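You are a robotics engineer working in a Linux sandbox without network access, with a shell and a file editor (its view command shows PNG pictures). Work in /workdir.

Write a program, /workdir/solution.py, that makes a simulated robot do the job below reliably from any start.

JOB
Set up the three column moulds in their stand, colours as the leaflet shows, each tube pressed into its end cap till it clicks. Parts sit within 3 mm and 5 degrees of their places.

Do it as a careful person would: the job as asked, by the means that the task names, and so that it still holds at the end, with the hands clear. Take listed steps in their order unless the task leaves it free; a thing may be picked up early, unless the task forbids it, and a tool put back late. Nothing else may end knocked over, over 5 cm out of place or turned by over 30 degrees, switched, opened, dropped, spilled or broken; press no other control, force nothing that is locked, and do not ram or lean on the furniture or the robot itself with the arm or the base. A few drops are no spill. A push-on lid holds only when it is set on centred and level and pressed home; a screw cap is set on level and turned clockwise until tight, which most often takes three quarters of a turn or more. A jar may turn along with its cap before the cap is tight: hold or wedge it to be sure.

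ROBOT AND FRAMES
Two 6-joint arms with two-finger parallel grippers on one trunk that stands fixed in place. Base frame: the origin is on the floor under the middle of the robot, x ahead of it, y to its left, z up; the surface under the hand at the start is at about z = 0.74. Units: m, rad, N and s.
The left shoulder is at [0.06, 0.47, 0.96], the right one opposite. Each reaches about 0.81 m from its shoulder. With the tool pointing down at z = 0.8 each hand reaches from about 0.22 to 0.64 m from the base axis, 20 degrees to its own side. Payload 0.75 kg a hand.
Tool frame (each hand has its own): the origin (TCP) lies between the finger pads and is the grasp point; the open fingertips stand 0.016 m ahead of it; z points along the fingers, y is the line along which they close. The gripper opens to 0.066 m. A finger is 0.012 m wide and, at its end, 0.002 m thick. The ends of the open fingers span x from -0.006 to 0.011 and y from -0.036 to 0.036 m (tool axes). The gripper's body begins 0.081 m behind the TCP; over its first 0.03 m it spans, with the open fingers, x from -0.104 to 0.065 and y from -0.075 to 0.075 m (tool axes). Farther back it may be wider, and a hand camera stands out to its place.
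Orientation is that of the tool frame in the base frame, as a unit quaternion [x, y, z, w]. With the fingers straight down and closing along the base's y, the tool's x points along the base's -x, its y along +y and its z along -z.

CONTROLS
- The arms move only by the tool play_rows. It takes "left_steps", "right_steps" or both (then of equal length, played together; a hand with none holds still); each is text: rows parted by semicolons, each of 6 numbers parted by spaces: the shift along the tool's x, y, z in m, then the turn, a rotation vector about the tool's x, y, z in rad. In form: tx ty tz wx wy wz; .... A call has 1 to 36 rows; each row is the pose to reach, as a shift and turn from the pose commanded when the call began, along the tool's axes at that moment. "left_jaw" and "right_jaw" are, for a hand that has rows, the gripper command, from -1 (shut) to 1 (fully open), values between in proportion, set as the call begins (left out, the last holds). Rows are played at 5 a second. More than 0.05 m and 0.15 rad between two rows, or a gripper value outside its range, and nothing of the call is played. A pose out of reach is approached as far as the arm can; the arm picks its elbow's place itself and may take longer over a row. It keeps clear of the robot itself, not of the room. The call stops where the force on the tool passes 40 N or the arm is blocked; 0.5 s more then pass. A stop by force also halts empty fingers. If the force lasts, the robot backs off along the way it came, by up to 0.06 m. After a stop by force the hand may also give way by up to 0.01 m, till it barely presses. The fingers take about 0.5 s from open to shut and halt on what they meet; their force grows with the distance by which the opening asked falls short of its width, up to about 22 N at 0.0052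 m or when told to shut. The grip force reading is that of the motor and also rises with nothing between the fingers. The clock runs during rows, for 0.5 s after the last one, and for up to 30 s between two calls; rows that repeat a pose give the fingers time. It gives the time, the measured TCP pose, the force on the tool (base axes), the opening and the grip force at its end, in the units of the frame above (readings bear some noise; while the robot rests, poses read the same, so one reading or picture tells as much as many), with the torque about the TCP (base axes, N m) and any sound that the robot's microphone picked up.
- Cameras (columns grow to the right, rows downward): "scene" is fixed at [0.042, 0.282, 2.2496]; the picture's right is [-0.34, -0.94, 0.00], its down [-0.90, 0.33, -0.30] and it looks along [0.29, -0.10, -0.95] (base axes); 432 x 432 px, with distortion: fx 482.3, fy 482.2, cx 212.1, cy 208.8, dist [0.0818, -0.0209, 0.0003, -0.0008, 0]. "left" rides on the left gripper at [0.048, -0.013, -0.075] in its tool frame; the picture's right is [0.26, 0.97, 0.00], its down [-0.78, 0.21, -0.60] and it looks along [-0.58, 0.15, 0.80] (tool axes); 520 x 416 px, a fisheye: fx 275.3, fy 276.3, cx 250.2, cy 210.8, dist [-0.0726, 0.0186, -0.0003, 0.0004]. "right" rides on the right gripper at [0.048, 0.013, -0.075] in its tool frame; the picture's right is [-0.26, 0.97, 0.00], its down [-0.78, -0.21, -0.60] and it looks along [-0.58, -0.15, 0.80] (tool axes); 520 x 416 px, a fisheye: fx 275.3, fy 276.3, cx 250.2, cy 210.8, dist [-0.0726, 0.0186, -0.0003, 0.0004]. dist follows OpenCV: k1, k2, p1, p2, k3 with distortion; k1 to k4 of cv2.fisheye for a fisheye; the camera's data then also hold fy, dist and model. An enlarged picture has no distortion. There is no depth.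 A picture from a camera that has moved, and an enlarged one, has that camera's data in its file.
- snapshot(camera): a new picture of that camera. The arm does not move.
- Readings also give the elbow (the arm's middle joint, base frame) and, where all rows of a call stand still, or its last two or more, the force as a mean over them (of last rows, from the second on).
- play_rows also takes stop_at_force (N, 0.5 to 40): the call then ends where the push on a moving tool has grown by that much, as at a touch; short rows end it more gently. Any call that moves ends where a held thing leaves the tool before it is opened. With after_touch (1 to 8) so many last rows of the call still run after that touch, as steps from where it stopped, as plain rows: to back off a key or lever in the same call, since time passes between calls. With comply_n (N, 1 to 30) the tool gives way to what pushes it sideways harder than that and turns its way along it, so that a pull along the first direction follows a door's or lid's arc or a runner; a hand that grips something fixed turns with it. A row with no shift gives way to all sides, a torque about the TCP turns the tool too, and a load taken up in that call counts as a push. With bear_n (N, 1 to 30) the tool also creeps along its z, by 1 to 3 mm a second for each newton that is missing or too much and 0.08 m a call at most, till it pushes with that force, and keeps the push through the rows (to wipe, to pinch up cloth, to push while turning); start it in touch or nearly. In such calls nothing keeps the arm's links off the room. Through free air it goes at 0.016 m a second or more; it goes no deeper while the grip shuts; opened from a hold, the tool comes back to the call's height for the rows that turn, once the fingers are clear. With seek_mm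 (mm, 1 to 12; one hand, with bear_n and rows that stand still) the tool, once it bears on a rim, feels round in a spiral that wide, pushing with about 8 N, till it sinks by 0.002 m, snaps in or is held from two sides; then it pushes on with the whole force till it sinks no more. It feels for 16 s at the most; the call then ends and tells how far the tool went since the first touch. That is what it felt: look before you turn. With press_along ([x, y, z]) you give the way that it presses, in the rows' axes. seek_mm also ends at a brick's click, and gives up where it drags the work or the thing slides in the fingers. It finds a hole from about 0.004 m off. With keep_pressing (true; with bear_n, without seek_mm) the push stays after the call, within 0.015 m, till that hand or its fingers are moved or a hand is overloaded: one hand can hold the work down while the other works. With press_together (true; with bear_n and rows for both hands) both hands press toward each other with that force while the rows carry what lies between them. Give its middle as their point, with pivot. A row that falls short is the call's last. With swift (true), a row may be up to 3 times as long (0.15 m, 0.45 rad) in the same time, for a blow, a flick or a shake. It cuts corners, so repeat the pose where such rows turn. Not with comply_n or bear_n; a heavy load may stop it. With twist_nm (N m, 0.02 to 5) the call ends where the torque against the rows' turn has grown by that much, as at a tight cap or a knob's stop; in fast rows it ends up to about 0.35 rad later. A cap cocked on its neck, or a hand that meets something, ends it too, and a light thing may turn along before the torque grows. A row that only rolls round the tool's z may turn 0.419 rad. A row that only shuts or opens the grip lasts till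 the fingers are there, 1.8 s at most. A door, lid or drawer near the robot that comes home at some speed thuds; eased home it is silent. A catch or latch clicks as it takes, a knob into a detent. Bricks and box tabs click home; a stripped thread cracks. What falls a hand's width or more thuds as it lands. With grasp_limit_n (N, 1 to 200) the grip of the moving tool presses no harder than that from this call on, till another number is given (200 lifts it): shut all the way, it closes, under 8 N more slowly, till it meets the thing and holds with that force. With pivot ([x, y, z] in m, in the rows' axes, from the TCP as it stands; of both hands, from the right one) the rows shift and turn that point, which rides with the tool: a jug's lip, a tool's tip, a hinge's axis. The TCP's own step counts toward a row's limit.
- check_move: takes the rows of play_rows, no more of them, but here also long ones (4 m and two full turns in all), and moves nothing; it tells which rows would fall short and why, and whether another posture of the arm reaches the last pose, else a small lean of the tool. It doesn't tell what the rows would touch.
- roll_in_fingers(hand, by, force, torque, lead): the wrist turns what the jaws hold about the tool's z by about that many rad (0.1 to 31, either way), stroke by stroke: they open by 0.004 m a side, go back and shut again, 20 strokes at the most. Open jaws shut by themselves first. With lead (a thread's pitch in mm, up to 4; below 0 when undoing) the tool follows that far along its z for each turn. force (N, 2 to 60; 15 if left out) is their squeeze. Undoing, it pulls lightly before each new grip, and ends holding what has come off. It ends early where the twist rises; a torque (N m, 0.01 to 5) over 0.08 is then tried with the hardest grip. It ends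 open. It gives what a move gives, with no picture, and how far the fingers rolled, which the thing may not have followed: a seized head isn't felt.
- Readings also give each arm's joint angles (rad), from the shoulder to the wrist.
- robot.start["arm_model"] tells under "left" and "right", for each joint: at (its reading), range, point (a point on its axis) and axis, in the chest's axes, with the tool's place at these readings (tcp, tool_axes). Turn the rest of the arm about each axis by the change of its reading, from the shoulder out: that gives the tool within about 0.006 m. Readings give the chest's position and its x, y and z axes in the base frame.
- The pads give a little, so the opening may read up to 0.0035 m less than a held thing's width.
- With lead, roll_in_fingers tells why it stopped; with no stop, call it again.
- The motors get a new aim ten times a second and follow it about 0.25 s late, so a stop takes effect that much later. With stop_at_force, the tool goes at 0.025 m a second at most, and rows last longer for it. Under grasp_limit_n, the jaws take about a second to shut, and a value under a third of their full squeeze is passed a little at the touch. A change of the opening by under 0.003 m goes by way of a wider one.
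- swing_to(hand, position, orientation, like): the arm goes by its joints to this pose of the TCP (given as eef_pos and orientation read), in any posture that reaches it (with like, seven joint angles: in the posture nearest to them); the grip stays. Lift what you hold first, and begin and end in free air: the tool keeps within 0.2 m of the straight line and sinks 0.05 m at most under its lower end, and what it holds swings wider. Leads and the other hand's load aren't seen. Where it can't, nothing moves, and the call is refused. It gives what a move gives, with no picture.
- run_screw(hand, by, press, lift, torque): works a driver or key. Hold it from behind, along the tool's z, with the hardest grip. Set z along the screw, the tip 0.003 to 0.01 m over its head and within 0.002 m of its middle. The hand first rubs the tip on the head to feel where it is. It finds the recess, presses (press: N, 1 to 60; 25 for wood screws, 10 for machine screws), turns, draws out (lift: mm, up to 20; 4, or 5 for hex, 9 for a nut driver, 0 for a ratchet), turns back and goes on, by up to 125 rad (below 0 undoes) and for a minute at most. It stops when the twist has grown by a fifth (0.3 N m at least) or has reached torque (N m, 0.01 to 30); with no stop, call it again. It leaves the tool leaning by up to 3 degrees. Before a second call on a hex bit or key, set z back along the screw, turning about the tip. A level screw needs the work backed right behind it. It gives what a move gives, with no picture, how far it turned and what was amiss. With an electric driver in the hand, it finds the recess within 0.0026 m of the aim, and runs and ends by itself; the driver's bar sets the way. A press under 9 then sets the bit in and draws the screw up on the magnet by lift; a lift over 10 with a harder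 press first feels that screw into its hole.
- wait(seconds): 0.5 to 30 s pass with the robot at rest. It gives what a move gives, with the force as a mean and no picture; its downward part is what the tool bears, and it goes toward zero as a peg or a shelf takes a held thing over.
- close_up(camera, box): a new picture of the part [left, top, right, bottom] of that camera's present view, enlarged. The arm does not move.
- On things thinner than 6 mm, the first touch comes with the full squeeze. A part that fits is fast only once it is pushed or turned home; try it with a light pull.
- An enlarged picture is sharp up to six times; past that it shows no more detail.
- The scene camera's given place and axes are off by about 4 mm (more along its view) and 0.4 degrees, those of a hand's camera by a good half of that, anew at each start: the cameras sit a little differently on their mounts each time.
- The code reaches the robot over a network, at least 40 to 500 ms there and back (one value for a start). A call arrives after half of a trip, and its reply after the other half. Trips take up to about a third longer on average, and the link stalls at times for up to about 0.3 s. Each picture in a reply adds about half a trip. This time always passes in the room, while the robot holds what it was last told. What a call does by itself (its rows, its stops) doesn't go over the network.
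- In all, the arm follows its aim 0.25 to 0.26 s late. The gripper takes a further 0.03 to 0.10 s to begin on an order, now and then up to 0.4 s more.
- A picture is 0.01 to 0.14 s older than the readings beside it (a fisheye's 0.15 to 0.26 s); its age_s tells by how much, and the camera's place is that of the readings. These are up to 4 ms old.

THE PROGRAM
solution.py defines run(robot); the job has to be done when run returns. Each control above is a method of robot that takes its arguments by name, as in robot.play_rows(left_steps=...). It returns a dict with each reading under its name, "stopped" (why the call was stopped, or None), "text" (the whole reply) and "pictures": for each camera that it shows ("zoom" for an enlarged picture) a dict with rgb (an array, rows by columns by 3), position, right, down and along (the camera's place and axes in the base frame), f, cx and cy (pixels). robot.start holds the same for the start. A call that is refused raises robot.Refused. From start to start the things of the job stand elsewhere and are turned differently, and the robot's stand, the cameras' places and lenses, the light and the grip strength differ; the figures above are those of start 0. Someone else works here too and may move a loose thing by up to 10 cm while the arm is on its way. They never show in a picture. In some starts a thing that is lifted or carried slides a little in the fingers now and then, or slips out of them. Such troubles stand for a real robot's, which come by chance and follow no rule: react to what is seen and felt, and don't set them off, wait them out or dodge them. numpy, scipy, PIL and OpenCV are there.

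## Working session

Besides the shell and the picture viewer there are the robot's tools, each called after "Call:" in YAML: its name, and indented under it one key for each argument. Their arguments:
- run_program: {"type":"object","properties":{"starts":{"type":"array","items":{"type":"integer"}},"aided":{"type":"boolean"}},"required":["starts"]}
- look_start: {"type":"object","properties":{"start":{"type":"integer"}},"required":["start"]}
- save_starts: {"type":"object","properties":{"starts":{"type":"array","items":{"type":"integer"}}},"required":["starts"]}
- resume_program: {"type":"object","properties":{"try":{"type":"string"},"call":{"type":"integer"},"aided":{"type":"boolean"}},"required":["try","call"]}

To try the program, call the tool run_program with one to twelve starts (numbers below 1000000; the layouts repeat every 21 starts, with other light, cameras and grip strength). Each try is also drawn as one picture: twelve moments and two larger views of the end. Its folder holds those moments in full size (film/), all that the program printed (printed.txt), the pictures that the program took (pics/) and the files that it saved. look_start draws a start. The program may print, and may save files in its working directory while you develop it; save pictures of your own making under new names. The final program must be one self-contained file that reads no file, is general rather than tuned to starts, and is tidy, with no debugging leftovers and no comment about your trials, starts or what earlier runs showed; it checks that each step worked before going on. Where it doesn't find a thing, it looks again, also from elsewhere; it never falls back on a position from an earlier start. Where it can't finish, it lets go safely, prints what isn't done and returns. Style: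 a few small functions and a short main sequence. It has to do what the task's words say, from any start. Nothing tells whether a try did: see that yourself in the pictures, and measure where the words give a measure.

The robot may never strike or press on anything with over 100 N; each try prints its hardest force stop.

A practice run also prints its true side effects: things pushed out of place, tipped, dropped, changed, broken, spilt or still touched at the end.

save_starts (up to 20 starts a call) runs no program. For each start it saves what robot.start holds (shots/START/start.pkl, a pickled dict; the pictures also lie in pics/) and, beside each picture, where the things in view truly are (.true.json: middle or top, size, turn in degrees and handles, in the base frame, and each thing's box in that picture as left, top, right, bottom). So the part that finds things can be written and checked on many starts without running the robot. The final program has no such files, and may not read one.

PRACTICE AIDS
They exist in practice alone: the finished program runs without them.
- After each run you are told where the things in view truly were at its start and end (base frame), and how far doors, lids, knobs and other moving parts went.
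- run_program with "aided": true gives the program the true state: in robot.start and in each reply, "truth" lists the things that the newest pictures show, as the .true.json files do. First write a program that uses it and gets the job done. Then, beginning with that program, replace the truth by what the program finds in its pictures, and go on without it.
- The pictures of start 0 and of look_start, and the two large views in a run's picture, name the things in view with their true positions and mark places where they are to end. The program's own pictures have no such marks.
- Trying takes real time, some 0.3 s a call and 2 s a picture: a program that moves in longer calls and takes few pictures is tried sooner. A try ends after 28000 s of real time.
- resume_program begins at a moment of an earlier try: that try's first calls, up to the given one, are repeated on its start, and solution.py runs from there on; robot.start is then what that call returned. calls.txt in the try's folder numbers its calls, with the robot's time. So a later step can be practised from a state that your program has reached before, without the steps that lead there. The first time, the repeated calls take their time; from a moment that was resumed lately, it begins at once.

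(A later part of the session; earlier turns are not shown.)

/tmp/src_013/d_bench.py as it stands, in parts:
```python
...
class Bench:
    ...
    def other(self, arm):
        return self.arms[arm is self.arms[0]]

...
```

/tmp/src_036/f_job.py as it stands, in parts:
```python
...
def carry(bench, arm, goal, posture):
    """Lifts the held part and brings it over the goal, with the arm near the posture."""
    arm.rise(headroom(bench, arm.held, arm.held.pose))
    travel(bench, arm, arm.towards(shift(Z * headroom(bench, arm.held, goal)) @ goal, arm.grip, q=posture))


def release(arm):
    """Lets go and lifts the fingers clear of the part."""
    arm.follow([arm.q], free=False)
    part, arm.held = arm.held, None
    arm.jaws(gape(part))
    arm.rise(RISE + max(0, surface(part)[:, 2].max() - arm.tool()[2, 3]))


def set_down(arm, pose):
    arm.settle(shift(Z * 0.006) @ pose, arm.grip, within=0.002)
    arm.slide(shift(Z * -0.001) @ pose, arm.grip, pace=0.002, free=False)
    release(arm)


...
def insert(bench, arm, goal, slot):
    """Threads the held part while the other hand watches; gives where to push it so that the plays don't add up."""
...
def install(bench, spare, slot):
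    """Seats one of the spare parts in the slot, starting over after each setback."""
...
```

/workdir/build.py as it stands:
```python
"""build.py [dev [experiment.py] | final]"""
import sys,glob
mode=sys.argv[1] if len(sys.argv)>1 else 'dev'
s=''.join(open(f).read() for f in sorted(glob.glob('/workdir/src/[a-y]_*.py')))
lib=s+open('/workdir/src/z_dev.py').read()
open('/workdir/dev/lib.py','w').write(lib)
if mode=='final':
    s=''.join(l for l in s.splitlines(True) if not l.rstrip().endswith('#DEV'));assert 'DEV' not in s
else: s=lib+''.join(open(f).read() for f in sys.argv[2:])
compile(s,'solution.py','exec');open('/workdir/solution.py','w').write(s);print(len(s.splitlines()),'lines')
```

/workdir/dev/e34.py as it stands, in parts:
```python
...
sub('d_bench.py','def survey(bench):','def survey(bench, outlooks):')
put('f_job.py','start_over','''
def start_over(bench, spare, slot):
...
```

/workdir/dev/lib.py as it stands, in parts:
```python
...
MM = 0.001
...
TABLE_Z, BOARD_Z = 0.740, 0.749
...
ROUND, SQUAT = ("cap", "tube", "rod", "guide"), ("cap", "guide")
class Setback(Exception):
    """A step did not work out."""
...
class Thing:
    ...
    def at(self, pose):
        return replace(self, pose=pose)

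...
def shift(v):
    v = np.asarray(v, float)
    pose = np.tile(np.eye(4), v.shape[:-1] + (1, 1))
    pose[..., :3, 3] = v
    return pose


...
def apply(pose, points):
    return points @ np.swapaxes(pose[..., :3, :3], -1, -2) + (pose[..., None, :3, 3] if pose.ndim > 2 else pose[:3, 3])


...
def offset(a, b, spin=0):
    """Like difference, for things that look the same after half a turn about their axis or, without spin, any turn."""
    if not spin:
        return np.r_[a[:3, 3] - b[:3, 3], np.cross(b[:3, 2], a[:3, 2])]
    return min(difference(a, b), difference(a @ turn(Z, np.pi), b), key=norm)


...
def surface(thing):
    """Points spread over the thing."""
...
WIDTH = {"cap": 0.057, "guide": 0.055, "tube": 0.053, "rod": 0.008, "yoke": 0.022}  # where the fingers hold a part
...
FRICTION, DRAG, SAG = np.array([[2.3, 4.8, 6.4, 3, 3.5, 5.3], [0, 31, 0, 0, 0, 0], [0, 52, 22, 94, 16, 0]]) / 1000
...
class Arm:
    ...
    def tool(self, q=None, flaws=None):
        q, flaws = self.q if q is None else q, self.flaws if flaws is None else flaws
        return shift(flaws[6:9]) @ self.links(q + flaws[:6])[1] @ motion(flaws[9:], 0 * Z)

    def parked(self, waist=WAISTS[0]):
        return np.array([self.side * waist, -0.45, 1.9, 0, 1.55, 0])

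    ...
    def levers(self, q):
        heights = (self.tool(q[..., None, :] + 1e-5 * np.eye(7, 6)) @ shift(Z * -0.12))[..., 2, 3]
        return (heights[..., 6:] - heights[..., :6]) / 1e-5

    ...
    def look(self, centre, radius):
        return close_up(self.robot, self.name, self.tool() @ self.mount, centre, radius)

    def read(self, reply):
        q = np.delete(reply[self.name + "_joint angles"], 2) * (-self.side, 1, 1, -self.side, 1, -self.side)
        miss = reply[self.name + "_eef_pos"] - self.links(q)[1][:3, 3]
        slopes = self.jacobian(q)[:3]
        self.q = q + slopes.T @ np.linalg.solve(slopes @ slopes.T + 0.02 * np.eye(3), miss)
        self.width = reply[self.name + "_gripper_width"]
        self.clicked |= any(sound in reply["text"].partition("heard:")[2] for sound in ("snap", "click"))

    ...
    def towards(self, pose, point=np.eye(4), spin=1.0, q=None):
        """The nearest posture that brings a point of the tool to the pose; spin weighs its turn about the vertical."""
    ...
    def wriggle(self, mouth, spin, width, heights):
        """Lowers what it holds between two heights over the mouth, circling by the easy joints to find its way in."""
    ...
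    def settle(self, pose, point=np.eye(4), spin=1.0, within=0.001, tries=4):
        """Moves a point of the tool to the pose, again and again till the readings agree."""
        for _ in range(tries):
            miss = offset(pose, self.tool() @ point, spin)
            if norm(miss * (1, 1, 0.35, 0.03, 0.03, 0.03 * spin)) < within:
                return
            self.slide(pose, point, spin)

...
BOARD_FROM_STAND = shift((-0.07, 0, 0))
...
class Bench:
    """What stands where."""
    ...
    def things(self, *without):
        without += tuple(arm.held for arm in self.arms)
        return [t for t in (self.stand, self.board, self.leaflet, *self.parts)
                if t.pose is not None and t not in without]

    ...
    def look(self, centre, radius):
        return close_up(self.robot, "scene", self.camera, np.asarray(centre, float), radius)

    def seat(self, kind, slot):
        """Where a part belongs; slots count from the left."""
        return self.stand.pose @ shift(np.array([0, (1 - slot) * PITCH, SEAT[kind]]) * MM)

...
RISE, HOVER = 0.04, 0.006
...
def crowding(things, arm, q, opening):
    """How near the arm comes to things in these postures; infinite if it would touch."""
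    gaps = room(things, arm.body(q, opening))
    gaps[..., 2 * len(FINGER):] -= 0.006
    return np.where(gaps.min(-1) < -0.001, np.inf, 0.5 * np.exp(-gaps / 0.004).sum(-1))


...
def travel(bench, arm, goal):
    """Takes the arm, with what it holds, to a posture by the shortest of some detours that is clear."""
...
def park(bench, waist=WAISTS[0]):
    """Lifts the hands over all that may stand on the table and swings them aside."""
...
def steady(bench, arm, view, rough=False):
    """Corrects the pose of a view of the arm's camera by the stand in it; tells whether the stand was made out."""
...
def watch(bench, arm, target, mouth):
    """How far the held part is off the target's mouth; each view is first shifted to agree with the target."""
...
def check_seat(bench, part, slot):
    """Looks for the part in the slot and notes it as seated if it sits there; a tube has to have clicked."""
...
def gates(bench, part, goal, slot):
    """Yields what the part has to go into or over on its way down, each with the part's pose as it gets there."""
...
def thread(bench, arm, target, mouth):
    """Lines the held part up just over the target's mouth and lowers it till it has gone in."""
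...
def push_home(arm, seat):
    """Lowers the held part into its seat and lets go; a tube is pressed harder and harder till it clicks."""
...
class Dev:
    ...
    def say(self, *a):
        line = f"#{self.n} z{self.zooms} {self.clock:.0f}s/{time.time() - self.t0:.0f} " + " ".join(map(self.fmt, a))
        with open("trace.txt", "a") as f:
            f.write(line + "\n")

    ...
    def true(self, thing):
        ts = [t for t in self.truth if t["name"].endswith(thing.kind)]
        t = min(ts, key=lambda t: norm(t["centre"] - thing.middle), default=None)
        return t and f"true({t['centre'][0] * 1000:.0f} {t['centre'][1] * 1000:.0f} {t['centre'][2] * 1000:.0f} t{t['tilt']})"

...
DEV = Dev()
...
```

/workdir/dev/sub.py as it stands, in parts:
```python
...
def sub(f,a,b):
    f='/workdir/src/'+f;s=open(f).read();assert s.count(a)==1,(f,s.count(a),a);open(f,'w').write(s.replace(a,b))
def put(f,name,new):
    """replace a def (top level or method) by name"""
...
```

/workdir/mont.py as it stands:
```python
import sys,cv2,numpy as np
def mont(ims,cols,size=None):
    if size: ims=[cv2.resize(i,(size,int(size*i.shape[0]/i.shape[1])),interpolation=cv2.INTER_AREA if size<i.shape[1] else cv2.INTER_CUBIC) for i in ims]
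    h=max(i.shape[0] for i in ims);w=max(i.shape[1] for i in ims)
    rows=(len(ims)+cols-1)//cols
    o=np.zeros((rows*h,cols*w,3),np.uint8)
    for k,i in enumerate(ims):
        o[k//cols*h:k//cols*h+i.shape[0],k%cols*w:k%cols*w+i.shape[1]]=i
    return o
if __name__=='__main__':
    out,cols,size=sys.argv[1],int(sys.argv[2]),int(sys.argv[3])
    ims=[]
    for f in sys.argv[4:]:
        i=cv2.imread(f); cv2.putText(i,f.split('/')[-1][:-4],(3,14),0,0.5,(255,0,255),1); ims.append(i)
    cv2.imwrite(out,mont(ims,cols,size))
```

View /tmp/m.png

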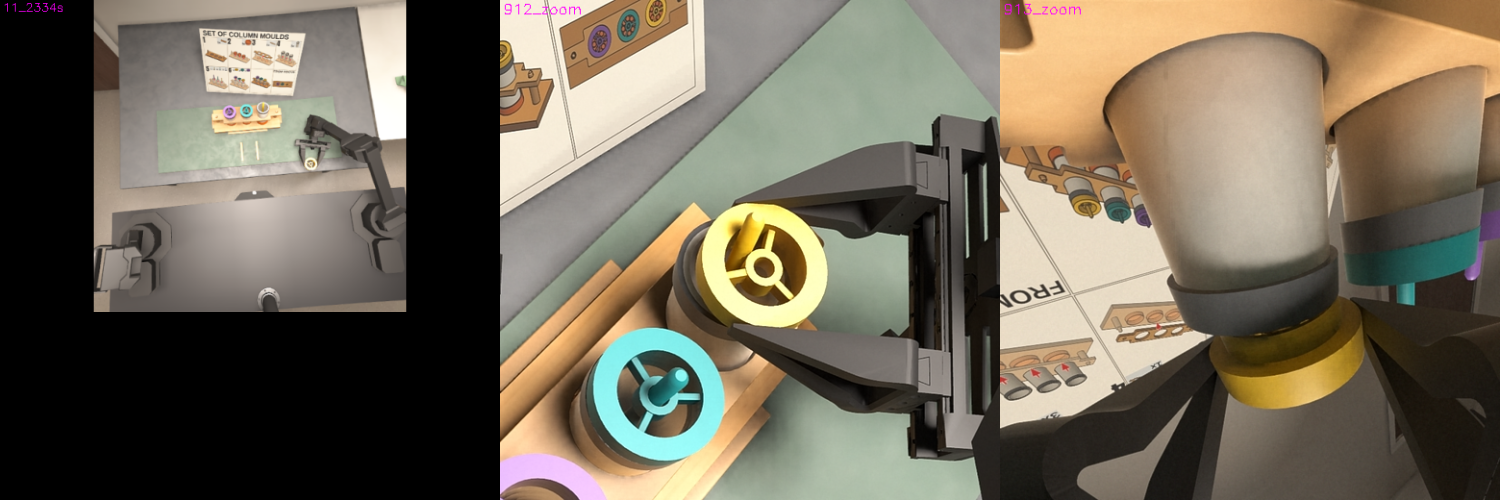

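Call:
save_starts:
  starts: [4020]

```text
shots/4020: start.pkl, pics/000_scene.true.json, pics/000_right.true.json, pics/000_left.true.json
```

```bash
cd /workdir; diff -rq src /tmp/src_036; cat dev/xr.py | head -30; cat dev/sub.py
```

```text
Files src/z_dev.py and /tmp/src_036/z_dev.py differ


def experiment(robot):
    run, call = open("/workdir/dev/resume.txt").read().split()
    bench = resumed(robot, run, int(call))
    kind = next(k for k in SEAT if any(p.kind == k and p.slot is None for p in bench.parts))
    lost = min((p for p in bench.parts if p.kind == kind and p.slot is None), key=lambda p: p.pose is not None)
    left = sum(p.middle[1] - bench.stand.middle[1] for p in bench.parts if p.kind == kind and p.pose is not None and p.slot is None)
    slot = PAINTS.index(lost.colour) if lost.colour in PAINTS else 1 if kind == "yoke" else next(s for s in (2, 1, 0) if all(p.slot != s for p in bench.parts if p.kind == kind))
    for s in [slot] + [s for s in (2, 1, 0) if s < slot and kind in ("cap", "tube")]:
        install(bench, [p for p in bench.parts if str(p) == str(lost) and p.slot is None], s)
import re
def sub(f,a,b):
    f='/workdir/src/'+f;s=open(f).read();assert s.count(a)==1,(f,s.count(a),a);open(f,'w').write(s.replace(a,b))
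def put(f,name,new):
    """replace a def (top level or method) by name"""
    f='/workdir/src/'+f;L=open(f).read().split('\n')
    i=[k for k,l in enumerate(L) if re.match(r'\s*def '+name+r'\(',l)];assert len(i)==1,(f,name,i);i=i[0]
    ind=len(L[i])-len(L[i].lstrip());j=i+1
    while j<len(L) and (not L[j].strip() or len(L[j])-len(L[j].lstrip())>ind): j+=1
    if new:
        while not L[j-1].strip(): j-=1
    open(f,'w').write('\n'.join(L[:i]+(new.strip('\n').split('\n') if new else [])+L[j:]))
```

```bash
cd /workdir; cat > dev/xj.py <<'E'


def jammed(robot):
    robot.start = pickle.load(open("/workdir/shots/4020/start.pkl", "rb"))
    pickle.dump(robot.start, open("start.pkl", "wb"))
    bench = Bench(robot)
    bench.stand.pose = shift((.552, .02, BOARD_Z))
    bench.board.pose = bench.stand.pose @ BOARD_FROM_STAND
    count = {}
    for p in bench.parts:
        p.slot = 1 if p.kind == "yoke" else count.setdefault(p.kind, 0)
        count[p.kind] = p.slot + 1
        p.pose = bench.seat(p.kind, p.slot)
    guide = next(p for p in bench.parts if str(p) == "yellow guide")
    guide.slot, guide.pose = None, shift(Z * 0.012) @ guide.pose
    reply = robot.wait(seconds=0.5)
    for arm in bench.arms:
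        arm.read(reply)
        arm.command = arm.q - SAG * arm.levers(arm.q)
    left, arm = bench.arms
    for a in bench.arms:
        steady(bench, a, a.look(guide.middle, 0.11), rough=True)
    arm.held, arm.grip = guide, inv(arm.tool()) @ guide.pose
    goal = bench.seat("guide", 2)
    target, mouth = list(gates(bench, guide, goal, 2))[1]
    watch(bench, arm, target, mouth)
    DEV.say("TIPS", np.round(apply(inv(arm.grip), np.array([[-.001, 0, .016], [.009, 0, .0166]])) * 1000, 1).tolist(), "tool", arm.tool()[:3, 2].round(2).tolist(), arm.q.round(2).tolist())
    return bench, arm, guide, goal, target, mouth


def experiment(robot):
    bench, arm, guide, goal, target, mouth = jammed(robot)
    thread(bench, arm, target, mouth)
    push_home(arm, goal)
    check_seat(bench, guide, 2)
    print("slot", guide.slot)
E
python3 build.py dev dev/xj.py; grep -o '"name": "[a-z ]*stand[^}]*' shots/4020/pics/000_scene.true.json | head -2; python3 -c "
import json
for t in json.load(open('shots/4020/pics/000_scene.true.json')):
    if 'stand' in t['name'] or 'guide' in t['name']: print(t)"
```

```text
1542 lines
"name": "column stand", "centre": [0.552, 0.02, 0.793], "size": [0.31, 0.11, 0.089], "yaw": -90.0, "tilt": 0, "foot_top_z": [0.749, 0.838], "box": [165, 145, 258, 185]Traceback (most recent call last):
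  File "<string>", line 4, in <module>
    if 'stand' in t['name'] or 'guide' in t['name']: print(t)
                  ~^^^^^^^^
TypeError: string indices must be integers, not 'str'
```

Call:
resume_program:
  try: "041_start4020"
  call: 429

```text
start 4020: the program ran to its end; ended at 1240 s after 36 calls; force stops 0; side effects: none; picture: runs/043_start4020/film.png
truly, at the start (base frame, m): yoke middle [0.397, 0.02, 0.765], turned -90.0 degrees; end cap middle [0.397, 0.235, 0.761], turned -90.0 degrees; pull-through rod middle [0.359, -0.456, 0.815], turned 44.0 degrees; rod guide middle [0.577, -0.246, 0.759], turned -176.0 degrees; end cap middle [0.397, 0.321, 0.761], turned -90.0 degrees; pull-through rod middle [0.587, -0.486, 0.815], turned 161.0 degrees; rod guide middle [0.571, -0.337, 0.759], turned 15.0 degrees; end cap middle [0.409, 0.513, 0.752], turned 137.0 degrees; pull-through rod middle [0.557, -0.177, 0.824], turned -87.0 degrees; rod guide middle [0.316, -0.245, 0.755], turned 72.0 degrees; mould tube middle [0.542, 0.235, 0.804], turned 90.0 degrees; mould tube middle [0.542, 0.321, 0.804], turned 90.0 degrees; mould tube middle [0.509, 0.504, 0.795], turned 135.0 degrees; column mould board middle [0.482, 0.02, 0.749], turned -90.0 degrees; column stand middle [0.552, 0.02, 0.793], turned -90.0 degrees
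truly, at the end (base frame, m): yoke middle [0.553, 0.021, 0.823], turned -90.0 degrees; end cap middle [0.553, -0.05, 0.771], turned -166.0 degrees; pull-through rod middle [0.552, 0.094, 0.838], turned 155.0 degrees; rod guide middle [0.552, 0.093, 0.876], turned -114.0 degrees; end cap middle [0.553, 0.021, 0.771], turned -37.0 degrees; pull-through rod middle [0.553, 0.021, 0.838], turned -101.0 degrees; rod guide middle [0.552, 0.021, 0.876], turned -16.0 degrees; end cap middle [0.552, 0.093, 0.771], turned -133.0 degrees; pull-through rod middle [0.553, -0.05, 0.838], turned -54.0 degrees; rod guide middle [0.554, -0.05, 0.876], turned -36.0 degrees; mould tube middle [0.553, -0.05, 0.818], turned -15.0 degrees; mould tube middle [0.553, 0.021, 0.818], turned 117.0 degrees; mould tube middle [0.552, 0.093, 0.818], turned 126.0 degrees; column stand middle [0.552, 0.021, 0.793], turned -90.0 degrees; column mould board middle [0.482, 0.02, 0.749], turned -90.0 degrees; leaflet middle [0.778, -0.02, 0.873], turned -98.0 degrees
slot 2
```

```bash
cd /workdir; ls runs | tail -3; grep -v steady runs/043_start4020/trace.txt | cut -c1-150
```

```text
041_start4019
041_start4020
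043_start4020
#5 z4 1137s/759   target 3 white tube fit[(551.9 -51.8 763.2 t0.1) s0.92 n75] <-0.1 0.0 0.0|0.1 0.0 -0.0>
#5 z4 1137s/759   target 4 white tube fit[(552.0 -52.0 763.2 t0.0) s0.00 n0] <0.0 0.0 0.0|0.0 0.0 0.0>
#5 z4 1137s/760   view 3 yellow guide fit[(551.5 -51.5 880.1 t0.9) s0.81 n107] <-0.5 0.5 2.7|-0.1 -0.9 0.0>
#5 z4 1137s/760   view 4 yellow guide fit[(550.9 -51.7 880.3 t1.2) s0.81 n108] <-1.1 0.3 2.9|-0.0 -1.2 0.0>
#5 z4 1137s/760 OFF yellow guide tube <-0.8 0.4 6.8|-0.0 -1.1 -0.0> None
#5 z4 1137s/760 TIPS [[4.3, 4.3, 5.9], [6.6, 11.8, 12.1]] tool [0.27, 0.62, -0.74] [0.6, 0.71, 1.23, 0.64, 0.63, 2.06]
#7 z6 1137s/766   target 5 white tube fit[(551.9 -51.9 763.2 t0.1) s0.86 n75] <-0.0 -0.0 0.0|0.0 0.0 -0.0>
#7 z6 1137s/766   target 6 white tube fit[(552.0 -52.0 763.2 t0.0) s0.00 n0] <0.0 0.0 0.0|0.0 0.0 0.0>
#7 z6 1137s/767   view 5 yellow guide fit[(551.6 -51.6 880.5 t1.0) s0.83 n110] <0.4 -0.0 0.3|-0.1 0.0 -0.0>
#7 z6 1137s/767   view 6 yellow guide fit[(551.0 -51.7 880.8 t1.3) s0.81 n108] <-0.2 -0.1 0.6|0.0 -0.2 0.0>
#7 z6 1137s/767 OFF yellow guide tube <-0.7 0.4 7.2|-0.0 -1.1 -0.1> None
#8 z6 1162s/781 DEEPER <1.8 2.7 3.1|1.1 -0.2 0.0>
#11 z8 1171s/798   target 7 white tube fit[(552.4 -51.1 763.2 t0.1) s0.66 n28] <0.6 1.1 -0.0|-0.1 0.1 0.0>
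#11 z8 1171s/798   target 8 white tube fit[(550.6 -50.9 763.2 t0.3) s0.60 n10] <-1.9 1.5 -0.0|-0.2 -0.2 0.0>
#11 z8 1171s/799   view 7 yellow guide fit[(552.3 -49.8 875.1 t0.8) s0.80 n106] <-2.3 -1.1 -1.0|-0.9 -0.1 -0.0>
#11 z8 1171s/799   view 8 yellow guide fit[(555.2 -50.4 874.5 t1.4) s0.80 n101] <0.5 -1.7 -1.6|-0.2 -0.1 -0.0>
#11 z8 1171s/799 OFF yellow guide tube <1.8 1.6 1.0|0.8 -0.6 -0.8> None
#11 z8 1171s/799 MISSED yellow guide tube
#15 z10 1178s/811   target 9 white tube fit[(552.4 -51.9 763.2 t0.1) s0.83 n74] <0.2 0.1 -0.0|0.0 -0.1 -0.0>
#15 z10 1178s/811   target 10 white tube fit[(552.0 -52.0 763.2 t0.0) s0.00 n0] <0.0 0.0 0.0|0.0 0.0 0.0>
#15 z10 1178s/812   view 9 yellow guide fit[(550.9 -49.8 881.8 t0.3) s0.82 n110] <-1.0 1.6 0.2|-0.4 -0.0 -0.0>
#15 z10 1178s/812   view 10 yellow guide fit[(551.7 -49.9 881.4 t0.4) s0.77 n102] <-0.2 1.6 -0.2|0.2 0.2 0.0>
#15 z10 1178s/812 OFF yellow guide tube <-0.7 2.0 8.1|0.0 -0.2 0.2> None
#19 z12 1184s/823   target 11 white tube fit[(552.4 -52.0 763.2 t0.1) s0.82 n72] <0.2 0.1 0.0|-0.0 -0.1 -0.0>
#19 z12 1184s/823   target 12 white tube fit[(552.0 -52.0 763.2 t0.0) s0.00 n0] <0.0 0.0 0.0|0.0 0.0 0.0>
#19 z12 1184s/824   view 11 yellow guide fit[(551.3 -52.7 878.9 t0.2) s0.83 n112] <-0.6 0.3 0.4|-0.2 -0.1 0.0>
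#19 z12 1184s/824   view 12 yellow guide fit[(552.1 -52.7 878.6 t0.8) s0.83 n114] <0.2 0.3 0.1|0.6 0.1 -0.0>
#19 z12 1184s/824 OFF yellow guide tube <-0.3 -0.8 5.2|0.2 0.3 -0.3> None
#20 z12 1196s/838 DEEPER <1.3 3.0 1.1|0.9 -0.4 0.0>
#23 z14 1204s/855   target 13 white tube fit[(552.3 -51.2 763.2 t0.2) s0.83 n39] <0.6 0.9 0.0|-0.0 0.2 0.0>
#23 z14 1204s/855   target 14 white tube fit[(551.5 -50.9 763.1 t0.2) s0.38 n2] <-0.7 1.4 -0.1|-0.2 -0.1 0.0>
#23 z14 1204s/856   view 13 yellow guide fit[(553.0 -49.4 873.9 t1.3) s0.82 n106] <-1.2 -1.5 -0.4|-0.2 -0.0 -0.0>
#23 z14 1204s/856   view 14 yellow guide fit[(554.0 -48.5 874.2 t1.9) s0.80 n105] <-0.1 -0.6 -0.1|0.4 0.1 0.0>
#23 z14 1204s/856 OFF yellow guide tube <1.5 3.2 1.0|1.5 -0.3 -0.6> None
#23 z14 1204s/856 MISSED yellow guide tube
#26 z16 1209s/865   target 15 white tube fit[(552.4 -51.9 763.2 t0.0) s0.83 n68] <0.4 0.1 0.0|-0.0 -0.0 -0.0>
#26 z16 1209s/865   target 16 white tube fit[(552.0 -52.0 763.2 t0.0) s0.00 n0] <0.0 0.0 0.0|0.0 0.0 0.0>
#26 z16 1209s/866   view 15 yellow guide fit[(551.5 -51.0 879.7 t0.6) s0.80 n105] <-0.2 0.8 0.5|-0.5 -0.1 0.0>
#26 z16 1209s/866   view 16 yellow guide fit[(552.5 -50.9 878.9 t0.5) s0.83 n114] <0.8 0.9 -0.4|0.4 0.2 -0.0>
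#26 z16 1209s/866 OFF yellow guide tube <0.1 0.9 5.8|-0.2 0.3 0.4> None
#27 z16 1220s/880 DEEPER <0.7 2.7 -1.8|0.6 -0.3 0.0>
#30 z18 1228s/898   target 17 white tube fit[(552.5 -50.9 763.2 t0.2) s1.00 n47] <0.8 1.4 -0.0|-0.2 0.1 -0.0>
#30 z18 1228s/898   target 18 white tube fit[(551.9 -51.4 763.2 t0.1) s0.51 n4] <-0.1 0.8 0.0|-0.1 -0.0 -0.0>
#30 z18 1228s/899   view 17 yellow guide fit[(551.7 -51.0 870.4 t0.7) s0.82 n106] <-2.2 -1.8 -0.5|-0.5 -0.1 -0.0>
#30 z18 1228s/899   view 18 yellow guide fit[(553.7 -50.5 870.6 t0.9) s0.81 n105] <-0.2 -1.4 -0.3|0.1 0.2 0.0>
#30 z18 1228s/899 OFF yellow guide tube <0.7 1.3 -2.8|0.6 -0.5 -0.4> None
#31 z18 1233s/906 press 0.002 <0.3 0.5 5.6|0.3 -0.4 0.0>
#36 z20 1239s/916   view 19 yellow guide fit[(552.6 -51.0 866.0 t0.4) s0.78 n111] <0.6 1.0 0.6|-0.4 0.1 0.0>
#36 z20 1239s/916   view 20 yellow guide fit[(552.7 -50.9 865.6 t0.6) s0.81 n113] <0.7 1.1 0.2|0.6 0.0 -0.0>
#36 z20 1239s/916 PLACED yellow guide <0.6 1.0 0.3|-0.1 0.0 0.0> None
#36 z20 1239s/916 END {'wait': 1, 'close_up': 33, 'play_rows': 114}
```

```bash
cd /workdir; python3 - <<'E'
import pickle,numpy as np
np.set_printoptions(precision=1,suppress=True,linewidth=200)
log=pickle.load(open('runs/043_start4020/log.pkl','rb'))
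calls={e[0]:e for e in log if e[2]=='call'}
for e in log:
    if e[2]=='follow':
        r=calls[e[0]][5]
        print(e[0],'step',e[5]*1000,'miss',e[6]*1000,'tcp',e[9][:3]*1000,'F',r['right_wrist_force'],e[-1])
print(e if 0 else '',[x for x in log if x[2]=='follow'][0][8]*1000)
E
```

```text
8 step [ -5.3  30.2  -7.4  24.9   0.9 -20.3] miss [ -0.4  11.8   6.1  -8.2   0.8 -11.3] tcp [ 1.7  2.3 10.5] F [-0.3, 0.6, 5.1] False
9 step [ -0.5  18.4   9.8   0.7  -7.1 -22.6] miss [  0.1  16.5   8.1 -11.3   0.1 -12.6] tcp [ 2.5  2.8 14.6] F [0.7, 0.7, 6.5] False
12 step [ -1.9  -5.2 -16.6 -29.   37.8  22.8] miss [ 1.   5.8 -1.3  0.7  1.3 -1.2] tcp [ 0.7 -0.5  3.3] F [-1.1, -0.2, -0.2] True
13 step [ 1.   5.8 -1.2  0.6  1.2 -1. ] miss [ 0.1  3.5 -1.2 -5.9  0.5  7. ] tcp [-0.1  0.5  2.2] F [2.4, 1.3, 0.3] True
16 step [-3.8  1.5  4.   4.6 -1.4 -4.7] miss [ 1.3  1.6 -6.8 -1.7  4.3  2.3] tcp [-0.1 -1.3 -1.2] F [-0.2, -0.5, -1.2] True
17 step [ 1.3  1.6 -6.8 -1.6  4.3  2.3] miss [ 1.4  0.5 -3.7 -1.7  1.1 -4.7] tcp [-0. -1. -1.] F [-1.9, -1.0, -0.1] True
20 step [  1.4  20.1   7.1  18.9 -22.  -32.7] miss [ -1.    7.9   7.2 -10.1  -0.9  -0.7] tcp [1.2 2.7 8.6] F [-0.9, 0.3, 4.2] False
21 step [ -1.1  14.6  10.9  -1.2  -8.7 -12.1] miss [ -1.2  12.7   9.7 -12.3  -0.2 -10.1] tcp [ 2.   3.6 12.8] F [-0.6, 0.0, 7.5] False
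24 step [ -0.   -8.1 -16.  -53.2  36.1  39.8] miss [  0.6  -3.5   8.1   3.1 -11.3  -0.2] tcp [-0.2  0.3 -0.1] F [2.3, 1.0, -0.3] True
27 step [ -0.   11.6  28.5  33.4 -40.6 -38.1] miss [-2.6  5.5  3.9 -4.8  3.4 -4.1] tcp [0.6 2.5 5.6] F [-1.7, -0.4, 5.3] False
28 step [ -2.6  12.1   7.7   4.1  -4.5 -15.3] miss [-1.8  9.9  7.  -2.7  2.2 -9.3] tcp [1.7 2.6 9.4] F [-0.1, -0.2, 5.1] False
31 step [-1.8  9.8  1.4 -0.8  5.5 -7.6] miss [-0.7 10.5  3.3  4.1 -2.  -7.6] tcp [0.8 0.8 7.6] F [-3.3, -2.9, -1.3] False
32 step [0. 0. 0. 0. 0. 0.] miss [ 0.3 -0.3  1.8  2.1 -4.  -0. ] tcp [-0.2 -0.1  0.1] F [-2.3, -1.4, -1.1] False
34 step [ -0.  -52.9 -52.9 -76.9  84.4  99.9] miss [ 0.1  0.5  5.3  2.1  0.1 -5.2] tcp [1.1 0.4 2.3] F [3.1, 2.4, -1.2] True
 [ 2.3 22.5  6.4  3.   3.5  5.3]
```

```bash
cd /workdir; python3 - <<'E'
s=open('dev/xj.py').read()
s=s[:s.index('def experiment')]
open('dev/xj0.py','w').write(s)
open('dev/xj1.py','w').write('''def experiment(robot):
    bench, arm, part, goal, target, mouth = jammed(robot)
    spin, width = 0.3, 0.0025
    for bias, gain in [(0, 1.2), (1.6, 1.2), (0, 2)] * 3:
        for _ in range(3):
            arm.settle(shift(Z * HOVER) @ mouth, arm.grip, spin, 0.0013, 3)
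            pre = watch(bench, arm, target, mouth)
            if norm(pre * (1, 1, 0.1, 0.05, 0.05, 0.12)) < 0.002:
                break
        aim = shift(arm.inward * bias * MM) @ mouth
        arm.wriggle(aim, spin, width, (0.001, -0.0075))
        first = offset(part.pose, mouth)
        if -0.004 < first[2]:
            arm.wriggle(shift(first[:3] * (-gain, -gain, 0)) @ aim, spin, width, (-0.006, -0.012))
        DEV.say("TRIAL", bias, gain, pre, first, watch(bench, arm, target, mouth))
''')
E
python3 build.py dev dev/xj0.py dev/xj1.py
```

```text
1551 lines
```

Call:
resume_program:
  try: "041_start4020"
  call: 429

```text
start 4020: the program ran to its end; ended at 1373 s after 70 calls; force stops 0; side effects: cm tube0 is still touched; cm guide2 is still touched; picture: runs/044_start4020/film.png
truly, at the start (base frame, m): yoke middle [0.397, 0.02, 0.765], turned -90.0 degrees; end cap middle [0.397, 0.235, 0.761], turned -90.0 degrees; pull-through rod middle [0.359, -0.456, 0.815], turned 44.0 degrees; rod guide middle [0.577, -0.246, 0.759], turned -176.0 degrees; end cap middle [0.397, 0.321, 0.761], turned -90.0 degrees; pull-through rod middle [0.587, -0.486, 0.815], turned 161.0 degrees; rod guide middle [0.571, -0.337, 0.759], turned 15.0 degrees; end cap middle [0.409, 0.513, 0.752], turned 137.0 degrees; pull-through rod middle [0.557, -0.177, 0.824], turned -87.0 degrees; rod guide middle [0.316, -0.245, 0.755], turned 72.0 degrees; mould tube middle [0.542, 0.235, 0.804], turned 90.0 degrees; mould tube middle [0.542, 0.321, 0.804], turned 90.0 degrees; mould tube middle [0.509, 0.504, 0.795], turned 135.0 degrees; column mould board middle [0.482, 0.02, 0.749], turned -90.0 degrees; column stand middle [0.552, 0.02, 0.793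], turned -90.0 degrees
truly, at the end (base frame, m): yoke middle [0.552, 0.02, 0.823], turned -90.0 degrees; end cap middle [0.552, -0.053, 0.771], turned -163.0 degrees; pull-through rod middle [0.552, 0.094, 0.838], turned 155.0 degrees; rod guide middle [0.552, 0.093, 0.876], turned -114.0 degrees; end cap middle [0.552, 0.021, 0.771], turned -37.0 degrees; pull-through rod middle [0.552, 0.021, 0.838], turned -101.0 degrees; rod guide middle [0.552, 0.02, 0.876], turned -16.0 degrees; end cap middle [0.552, 0.093, 0.771], turned -133.0 degrees; pull-through rod middle [0.551, -0.053, 0.838], turned -51.0 degrees; rod guide middle [0.55, -0.054, 0.884], turned -37.0 degrees; mould tube middle [0.552, -0.053, 0.818], turned -12.0 degrees; mould tube middle [0.552, 0.021, 0.818], turned 117.0 degrees; mould tube middle [0.552, 0.093, 0.818], turned 126.0 degrees; column stand middle [0.552, 0.02, 0.793], turned -90.0 degrees; column mould board middle [0.482, 0.02, 0.749], turned -90.0 degrees; leaflet middle [0.778, -0.02, 0.873], turned -98.0 degrees
```

```bash
cd /workdir; d=$(ls -d runs/* | tail -1); echo $d; grep -E 'TRIAL|REPLY|Trace|Error' $d/trace.txt | cut -c1-170
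```

```text
runs/044_start4020
#11 z8 1170s/62 TRIAL 0 1.2 <-0.7 0.4 7.2|-0.1 -1.0 0.0> <1.1 2.5 2.7|1.0 -0.2 0.0> <-0.1 0.8 1.0|1.0 -0.3 0.0>
#18 z12 1196s/105 TRIAL 1.6 1.2 <-0.4 -0.5 6.0|0.3 0.1 -0.0> <-0.2 0.2 -1.5|0.4 -0.3 0.0> <0.4 0.5 -2.2|0.7 -1.5 0.0>
#28 z18 1225s/162 TRIAL 0 2 <0.7 -0.9 7.4|0.2 -0.1 0.0> <1.2 1.0 -2.3|0.3 -0.5 0.0> <-0.4 0.3 -2.4|0.9 -1.5 0.0>
#35 z22 1250s/208 TRIAL 0 1.2 <1.1 -0.3 5.5|0.1 0.4 -0.0> <1.0 1.2 -1.7|0.4 -0.5 0.0> <0.0 0.4 -2.2|0.4 -1.5 0.0>
#42 z26 1274s/253 TRIAL 1.6 1.2 <0.9 -0.8 4.7|-0.3 0.5 0.0> <0.2 0.4 -2.1|0.3 -0.6 0.0> <-0.2 0.5 -2.1|0.3 -1.3 0.0>
#49 z30 1299s/300 TRIAL 0 2 <0.8 -0.2 7.6|-0.0 0.5 0.0> <0.8 3.0 1.2|1.0 -0.1 0.0> <-0.7 -0.8 0.5|1.6 -0.4 0.0>
#56 z34 1323s/342 TRIAL 0 1.2 <-0.6 1.3 7.0|0.8 -0.3 0.0> <2.0 1.4 -2.3|0.5 -0.4 0.0> <-0.2 0.1 -2.9|0.7 -1.3 0.0>
#63 z38 1348s/388 TRIAL 1.6 1.2 <0.7 -0.1 6.0|-0.0 0.3 0.0> <0.4 1.0 -2.1|0.5 -0.6 0.0> <-0.1 -0.1 -3.0|0.7 -1.1 0.0>
#70 z42 1372s/432 TRIAL 0 2 <0.9 -0.4 6.4|-0.2 0.4 0.0> <1.2 3.4 0.5|1.0 -0.2 0.0> <-1.2 -1.9 0.2|1.3 -0.5 0.0>
```

```bash
cd /workdir/dev; export OMP_NUM_THREADS=1; cat > o2.py <<'E'
from lib import *
import json,glob
from PIL import Image
np.set_printoptions(precision=1,suppress=True,linewidth=200)
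def pic(n):
    j=json.load(open(f'/workdir/runs/041_start4020/pics/{n:03d}_zoom.json'));j['rgb']=np.array(Image.open(f'/workdir/runs/041_start4020/pics/{n:03d}_zoom.png').convert('RGB'));return j
log=pickle.load(open('/workdir/runs/044_start4020/log.pkl','rb'))
s=[e for e in log if e[2]=='sight' and e[3]=='right'][1]
f=[e for e in log if e[2]=='fit' and e[5][0]=='guide'][1]
tool,g=s[5],f[6][0]
tips=np.array([[x,y,z] for y in(-.0275,.0275) for x,z in ((-.001,.016),(.009,.0166),(-.006,.016))])
print('tool y',tool[:3,1]*100,'in guide',(inv(g)@tool)[:3,1]*100)
print(apply(inv(g)@tool,tips)*1000)
print((apply(tool,tips)-g[:3,3])*1000)
print([e[5]['right_gripper_width'] for e in log if e[2]=='call' and 'right_gripper_width' in e[5]][::6])
E
python3 o2.py; cd ..; python3 mont.py /tmp/m.png 3 520 runs/041_start4020/pics/{457,459,467}_zoom.png; d=runs/044_start4020; ls $d/pics | grep zoom.png | sort -n | tail -2
```

```text
tool y [ 94.  -33.5   6.9] in guide [ 94.1 -33.4   4.9]
[[-21.3  13.6   4.4]
 [-18.9  21.1  10.6]
 [-22.4  10.    1.1]
 [ 30.5  -4.8   7.1]
 [ 32.8   2.7  13.3]
 [ 29.4  -8.3   3.8]]
[[-21.4  13.6   3.9]
 [-19.1  21.1  10.2]
 [-22.4  10.    0.6]
 [ 30.3  -4.8   7.7]
 [ 32.5   2.7  14. ]
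 [ 29.3  -8.4   4.4]]
[0.052, 0.052, 0.052, 0.052, 0.052]
550_zoom.png
551_zoom.png
```

View /tmp/m.png

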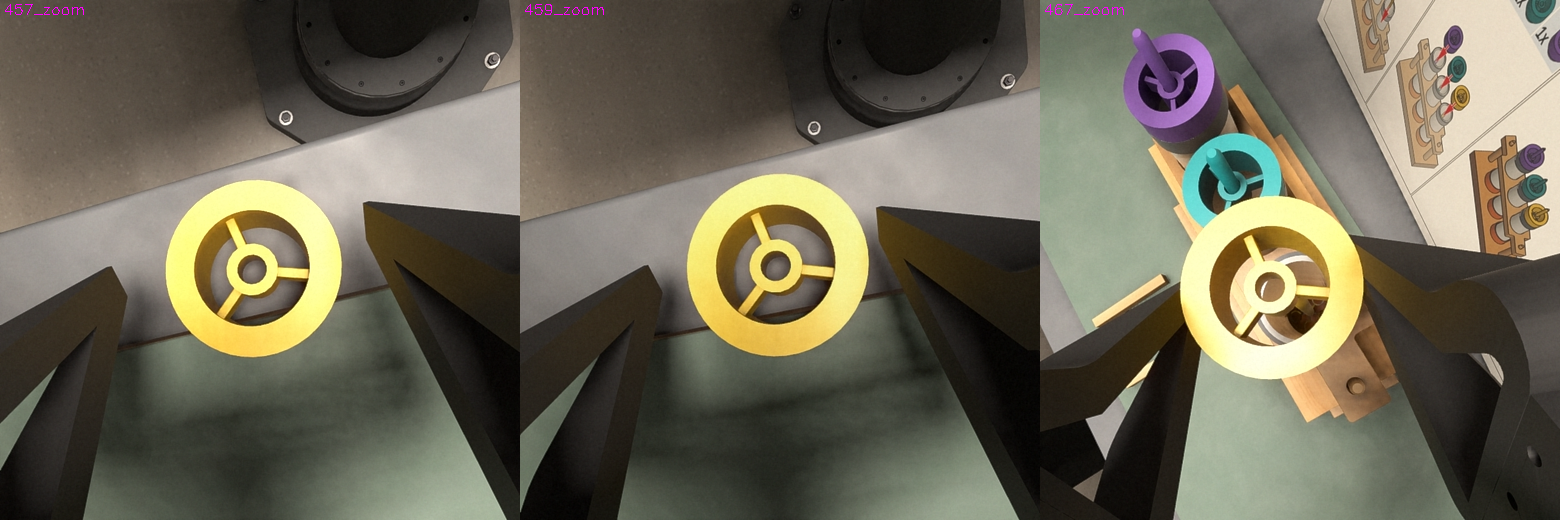

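```bash
cd /workdir
python3 - <<'E'
import sys;sys.path.insert(0,'dev')
from sub import *
put('f_job.py','thread','''
def line_up(bench, arm, target, mouth, spin):
    """Brings the held part just over the target's mouth."""
    for _ in range(3):
        arm.settle(shift(Z * HOVER) @ mouth, arm.grip, spin, 0.0013, 3)
        if norm(watch(bench, arm, target, mouth) * (1, 1, 0.1, 0.05, 0.05, 0.12)) < 0.002:
            return


def thread(bench, arm, target, mouth):
    """Lowers the held part into the target's mouth; tells whether it went in, or is on its rod and can slide in."""
    part = arm.held
    spin, inside = 0.3 if part.kind in ROUND else 4, -0.005 if part.kind == "rod" else -0.002
    on_rod = (part.kind, target.kind) == ("guide", "tube")  # here the fingertips may meet the tube first
    for width in (0.002, 0.0025, 0.003, 0.002, 0.004, 0.003):
        line_up(bench, arm, target, mouth, spin)
        arm.wriggle(mouth, spin, width, (0.001, -0.0075))
        caught = offset(part.pose, mouth)[:3]
        if inside - 0.002 < caught[2] < HOVER:
            DEV.say("DEEPER", offset(part.pose, mouth))  #DEV
            back = (caught * (-1.25, -1.25, 0)).clip(-0.005, 0.005)
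            arm.wriggle(shift(back) @ mouth, spin, width, (-0.006, inside - 0.01))
        miss = watch(bench, arm, target, mouth)
        if miss[2] < inside - norm(miss[3:5]) * WIDTH[part.kind]:
            return True
        DEV.say("MISSED", part, target.kind)  #DEV
        if miss[2] > HOVER:
            break
        if on_rod and norm(miss[:2]) < width / 2:
            return False
    line_up(bench, arm, target, mouth, spin)
    raise Setback(f"the {part} does not go into its place")
''')
sub('f_job.py','''        thread(bench, arm, target, mouth)
    return shift''','''        if not thread(bench, arm, target, mouth):
            return arm.held.pose
    return shift''')
put('f_job.py','let_go','''
def put_back(bench, arm):
    """Sets the held part down where it was; askew, if it has turned in the fingers and the hand can't right it."""
    pose, posture = arm.source
    if crowding(bench.things(), arm, arm.towards(pose, arm.grip, q=posture), arm.opening) == np.inf:
        askew = arm.tool(posture) @ arm.grip
        then, now = (surface(arm.held.at(p))[:, 2].min() for p in (pose, askew))
        pose = shift(Z * (then - now)) @ askew
    carry(bench, arm, pose, posture)
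    with suppress(Setback):
        set_down(arm, pose)
    if arm.held:
        release(arm)


def let_go(bench):
    """Puts back whatever a hand still holds, and parks the arms."""
    for arm in bench.arms:
        if arm.held:
            travel(bench, arm.other, arm.other.parked())
            with suppress(Slip):
                put_back(bench, arm)
    park(bench)
''')
open('dev/xj2.py','w').write('''def experiment(robot):
    bench, arm, part, goal, target, mouth = jammed(robot)
    went = thread(bench, arm, target, mouth)
    push_home(arm, goal if went else part.pose)
    check_seat(bench, part, 2)
    print(went, "slot", part.slot)
''')
open('dev/xj3.py','w').write('''def experiment(robot):
    bench, arm, part, goal, target, mouth = jammed(robot)
    line_up(bench, arm, target, mouth, 0.3)
    arm.settle(shift((0.002, 0.003, 0.004)) @ mouth, arm.grip, 0.3)
    push_home(arm, shift((0.002, 0.003, 0.001)) @ mouth)
    check_seat(bench, part, 2)
    print("slot", part.slot)
    install(bench, [part], 2)
    let_go(bench)
''')
E
python3 build.py dev dev/xj0.py dev/xj2.py
```

```text
1567 lines
```

Call:
resume_program:
  try: "041_start4020"
  call: 429

```text
start 4020: the program ran to its end; ended at 1212 s after 26 calls; force stops 0; side effects: none; picture: runs/045_start4020/film.png
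truly, at the start (base frame, m): yoke middle [0.397, 0.02, 0.765], turned -90.0 degrees; end cap middle [0.397, 0.235, 0.761], turned -90.0 degrees; pull-through rod middle [0.359, -0.456, 0.815], turned 44.0 degrees; rod guide middle [0.577, -0.246, 0.759], turned -176.0 degrees; end cap middle [0.397, 0.321, 0.761], turned -90.0 degrees; pull-through rod middle [0.587, -0.486, 0.815], turned 161.0 degrees; rod guide middle [0.571, -0.337, 0.759], turned 15.0 degrees; end cap middle [0.409, 0.513, 0.752], turned 137.0 degrees; pull-through rod middle [0.557, -0.177, 0.824], turned -87.0 degrees; rod guide middle [0.316, -0.245, 0.755], turned 72.0 degrees; mould tube middle [0.542, 0.235, 0.804], turned 90.0 degrees; mould tube middle [0.542, 0.321, 0.804], turned 90.0 degrees; mould tube middle [0.509, 0.504, 0.795], turned 135.0 degrees; column mould board middle [0.482, 0.02, 0.749], turned -90.0 degrees; column stand middle [0.552, 0.02, 0.793], turned -90.0 degrees
truly, at the end (base frame, m): yoke middle [0.552, 0.021, 0.823], turned -90.0 degrees; end cap middle [0.553, -0.051, 0.771], turned -164.0 degrees; pull-through rod middle [0.552, 0.094, 0.838], turned 155.0 degrees; rod guide middle [0.552, 0.093, 0.876], turned -114.0 degrees; end cap middle [0.552, 0.021, 0.771], turned -37.0 degrees; pull-through rod middle [0.552, 0.021, 0.838], turned -101.0 degrees; rod guide middle [0.552, 0.02, 0.876], turned -16.0 degrees; end cap middle [0.552, 0.093, 0.771], turned -133.0 degrees; pull-through rod middle [0.552, -0.051, 0.838], turned -52.0 degrees; rod guide middle [0.553, -0.051, 0.876], turned -37.0 degrees; mould tube middle [0.553, -0.051, 0.818], turned -13.0 degrees; mould tube middle [0.552, 0.021, 0.818], turned 117.0 degrees; mould tube middle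 [0.552, 0.093, 0.818], turned 126.0 degrees; column stand middle [0.552, 0.02, 0.793], turned -90.0 degrees; column mould board middle [0.482, 0.02, 0.749], turned -90.0 degrees; leaflet middle [0.778, -0.02, 0.873], turned -98.0 degrees
False slot 2
```

```bash
cd /workdir; d=$(ls -d runs/* | tail -1); echo $d; grep -vE 'steady| view | target ' $d/trace.txt | cut -c1-170;  python3 build.py dev dev/xj0.py dev/xj3.py
```

```text
runs/045_start4020
#5 z4 1137s/29 OFF yellow guide tube <-0.8 0.4 6.9|-0.1 -1.0 0.0> None
#5 z4 1137s/29 TIPS [[4.3, 4.3, 5.8], [6.6, 11.8, 12.1]] tool [0.27, 0.62, -0.74] [0.6, 0.71, 1.23, 0.64, 0.63, 2.06]
#7 z6 1137s/36 OFF yellow guide tube <-0.7 0.4 7.3|-0.1 -1.0 0.1> None
#8 z6 1164s/50 DEEPER <1.5 1.5 2.7|1.0 -0.0 0.0>
#11 z8 1172s/69 OFF yellow guide tube <-0.0 1.5 0.9|1.2 -0.5 -0.9> None
#11 z8 1172s/69 MISSED yellow guide tube
#16 z10 1181s/86 OFF yellow guide tube <-0.2 -1.3 5.2|-0.2 0.2 -0.2> None
#17 z10 1192s/100 DEEPER <0.8 2.8 1.1|1.0 -0.0 0.0>
#20 z12 1201s/119 OFF yellow guide tube <-0.0 -0.5 1.1|1.0 -0.4 -0.7> None
#20 z12 1201s/119 MISSED yellow guide tube
#21 z12 1206s/126 press 0.002 <-0.0 0.5 0.4|0.2 -0.1 0.0>
#26 z14 1211s/136 PLACED yellow guide <0.7 0.7 0.1|-0.0 -0.3 0.0> None
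#26 z14 1211s/136 END {'wait': 1, 'close_up': 28, 'play_rows': 79}
1570 lines
```

Call:
resume_program:
  try: "041_start4020"
  call: 429

```text
start 4020: the program ran to its end; ended at 1187 s after 18 calls; force stops 0; side effects: none; picture: runs/046_start4020/film.png
truly, at the start (base frame, m): yoke middle [0.397, 0.02, 0.765], turned -90.0 degrees; end cap middle [0.397, 0.235, 0.761], turned -90.0 degrees; pull-through rod middle [0.359, -0.456, 0.815], turned 44.0 degrees; rod guide middle [0.577, -0.246, 0.759], turned -176.0 degrees; end cap middle [0.397, 0.321, 0.761], turned -90.0 degrees; pull-through rod middle [0.587, -0.486, 0.815], turned 161.0 degrees; rod guide middle [0.571, -0.337, 0.759], turned 15.0 degrees; end cap middle [0.409, 0.513, 0.752], turned 137.0 degrees; pull-through rod middle [0.557, -0.177, 0.824], turned -87.0 degrees; rod guide middle [0.316, -0.245, 0.755], turned 72.0 degrees; mould tube middle [0.542, 0.235, 0.804], turned 90.0 degrees; mould tube middle [0.542, 0.321, 0.804], turned 90.0 degrees; mould tube middle [0.509, 0.504, 0.795], turned 135.0 degrees; column mould board middle [0.482, 0.02, 0.749], turned -90.0 degrees; column stand middle [0.552, 0.02, 0.793], turned -90.0 degrees
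truly, at the end (base frame, m): yoke middle [0.551, 0.02, 0.823], turned -90.0 degrees; end cap middle [0.551, -0.051, 0.771], turned -160.0 degrees; pull-through rod middle [0.551, 0.094, 0.838], turned 155.0 degrees; rod guide middle [0.552, 0.093, 0.876], turned -114.0 degrees; end cap middle [0.552, 0.021, 0.771], turned -37.0 degrees; pull-through rod middle [0.552, 0.021, 0.838], turned -101.0 degrees; rod guide middle [0.552, 0.02, 0.876], turned -16.0 degrees; end cap middle [0.551, 0.093, 0.771], turned -133.0 degrees; pull-through rod middle [0.552, -0.051, 0.838], turned -46.0 degrees; rod guide middle [0.551, -0.052, 0.876], turned -39.0 degrees; mould tube middle [0.551, -0.051, 0.818], turned -9.0 degrees; mould tube middle [0.552, 0.021, 0.818], turned 117.0 degrees; mould tube middle [0.551, 0.093, 0.818], turned 126.0 degrees
slot 2
```

```bash
cd /workdir; d=$(ls -d runs/* | tail -1); echo $d; grep -vE 'steady| view | target ' $d/trace.txt | cut -c1-170
```

```text
runs/046_start4020
#5 z4 1137s/26 OFF yellow guide tube <-0.8 0.4 6.9|-0.1 -1.0 -0.0> None
#5 z4 1137s/26 TIPS [[4.3, 4.3, 5.8], [6.6, 11.8, 12.1]] tool [0.27, 0.62, -0.74] [0.6, 0.71, 1.23, 0.64, 0.63, 2.06]
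#7 z6 1137s/33 OFF yellow guide tube <-0.7 0.4 7.3|-0.1 -1.0 -0.0> None
#10 z6 1160s/42 press 0.002 <-0.2 1.0 2.0|0.6 0.1 -0.0>
#15 z8 1166s/52 PLACED yellow guide <-0.5 -0.5 -0.0|0.2 0.2 -0.0> None
#15 z8 1166s/52 travel left spare 0.96
#16 z8 1177s/58 travel right spare 0.21
#18 z8 1187s/63 END {'wait': 1, 'close_up': 17, 'play_rows': 26}
```

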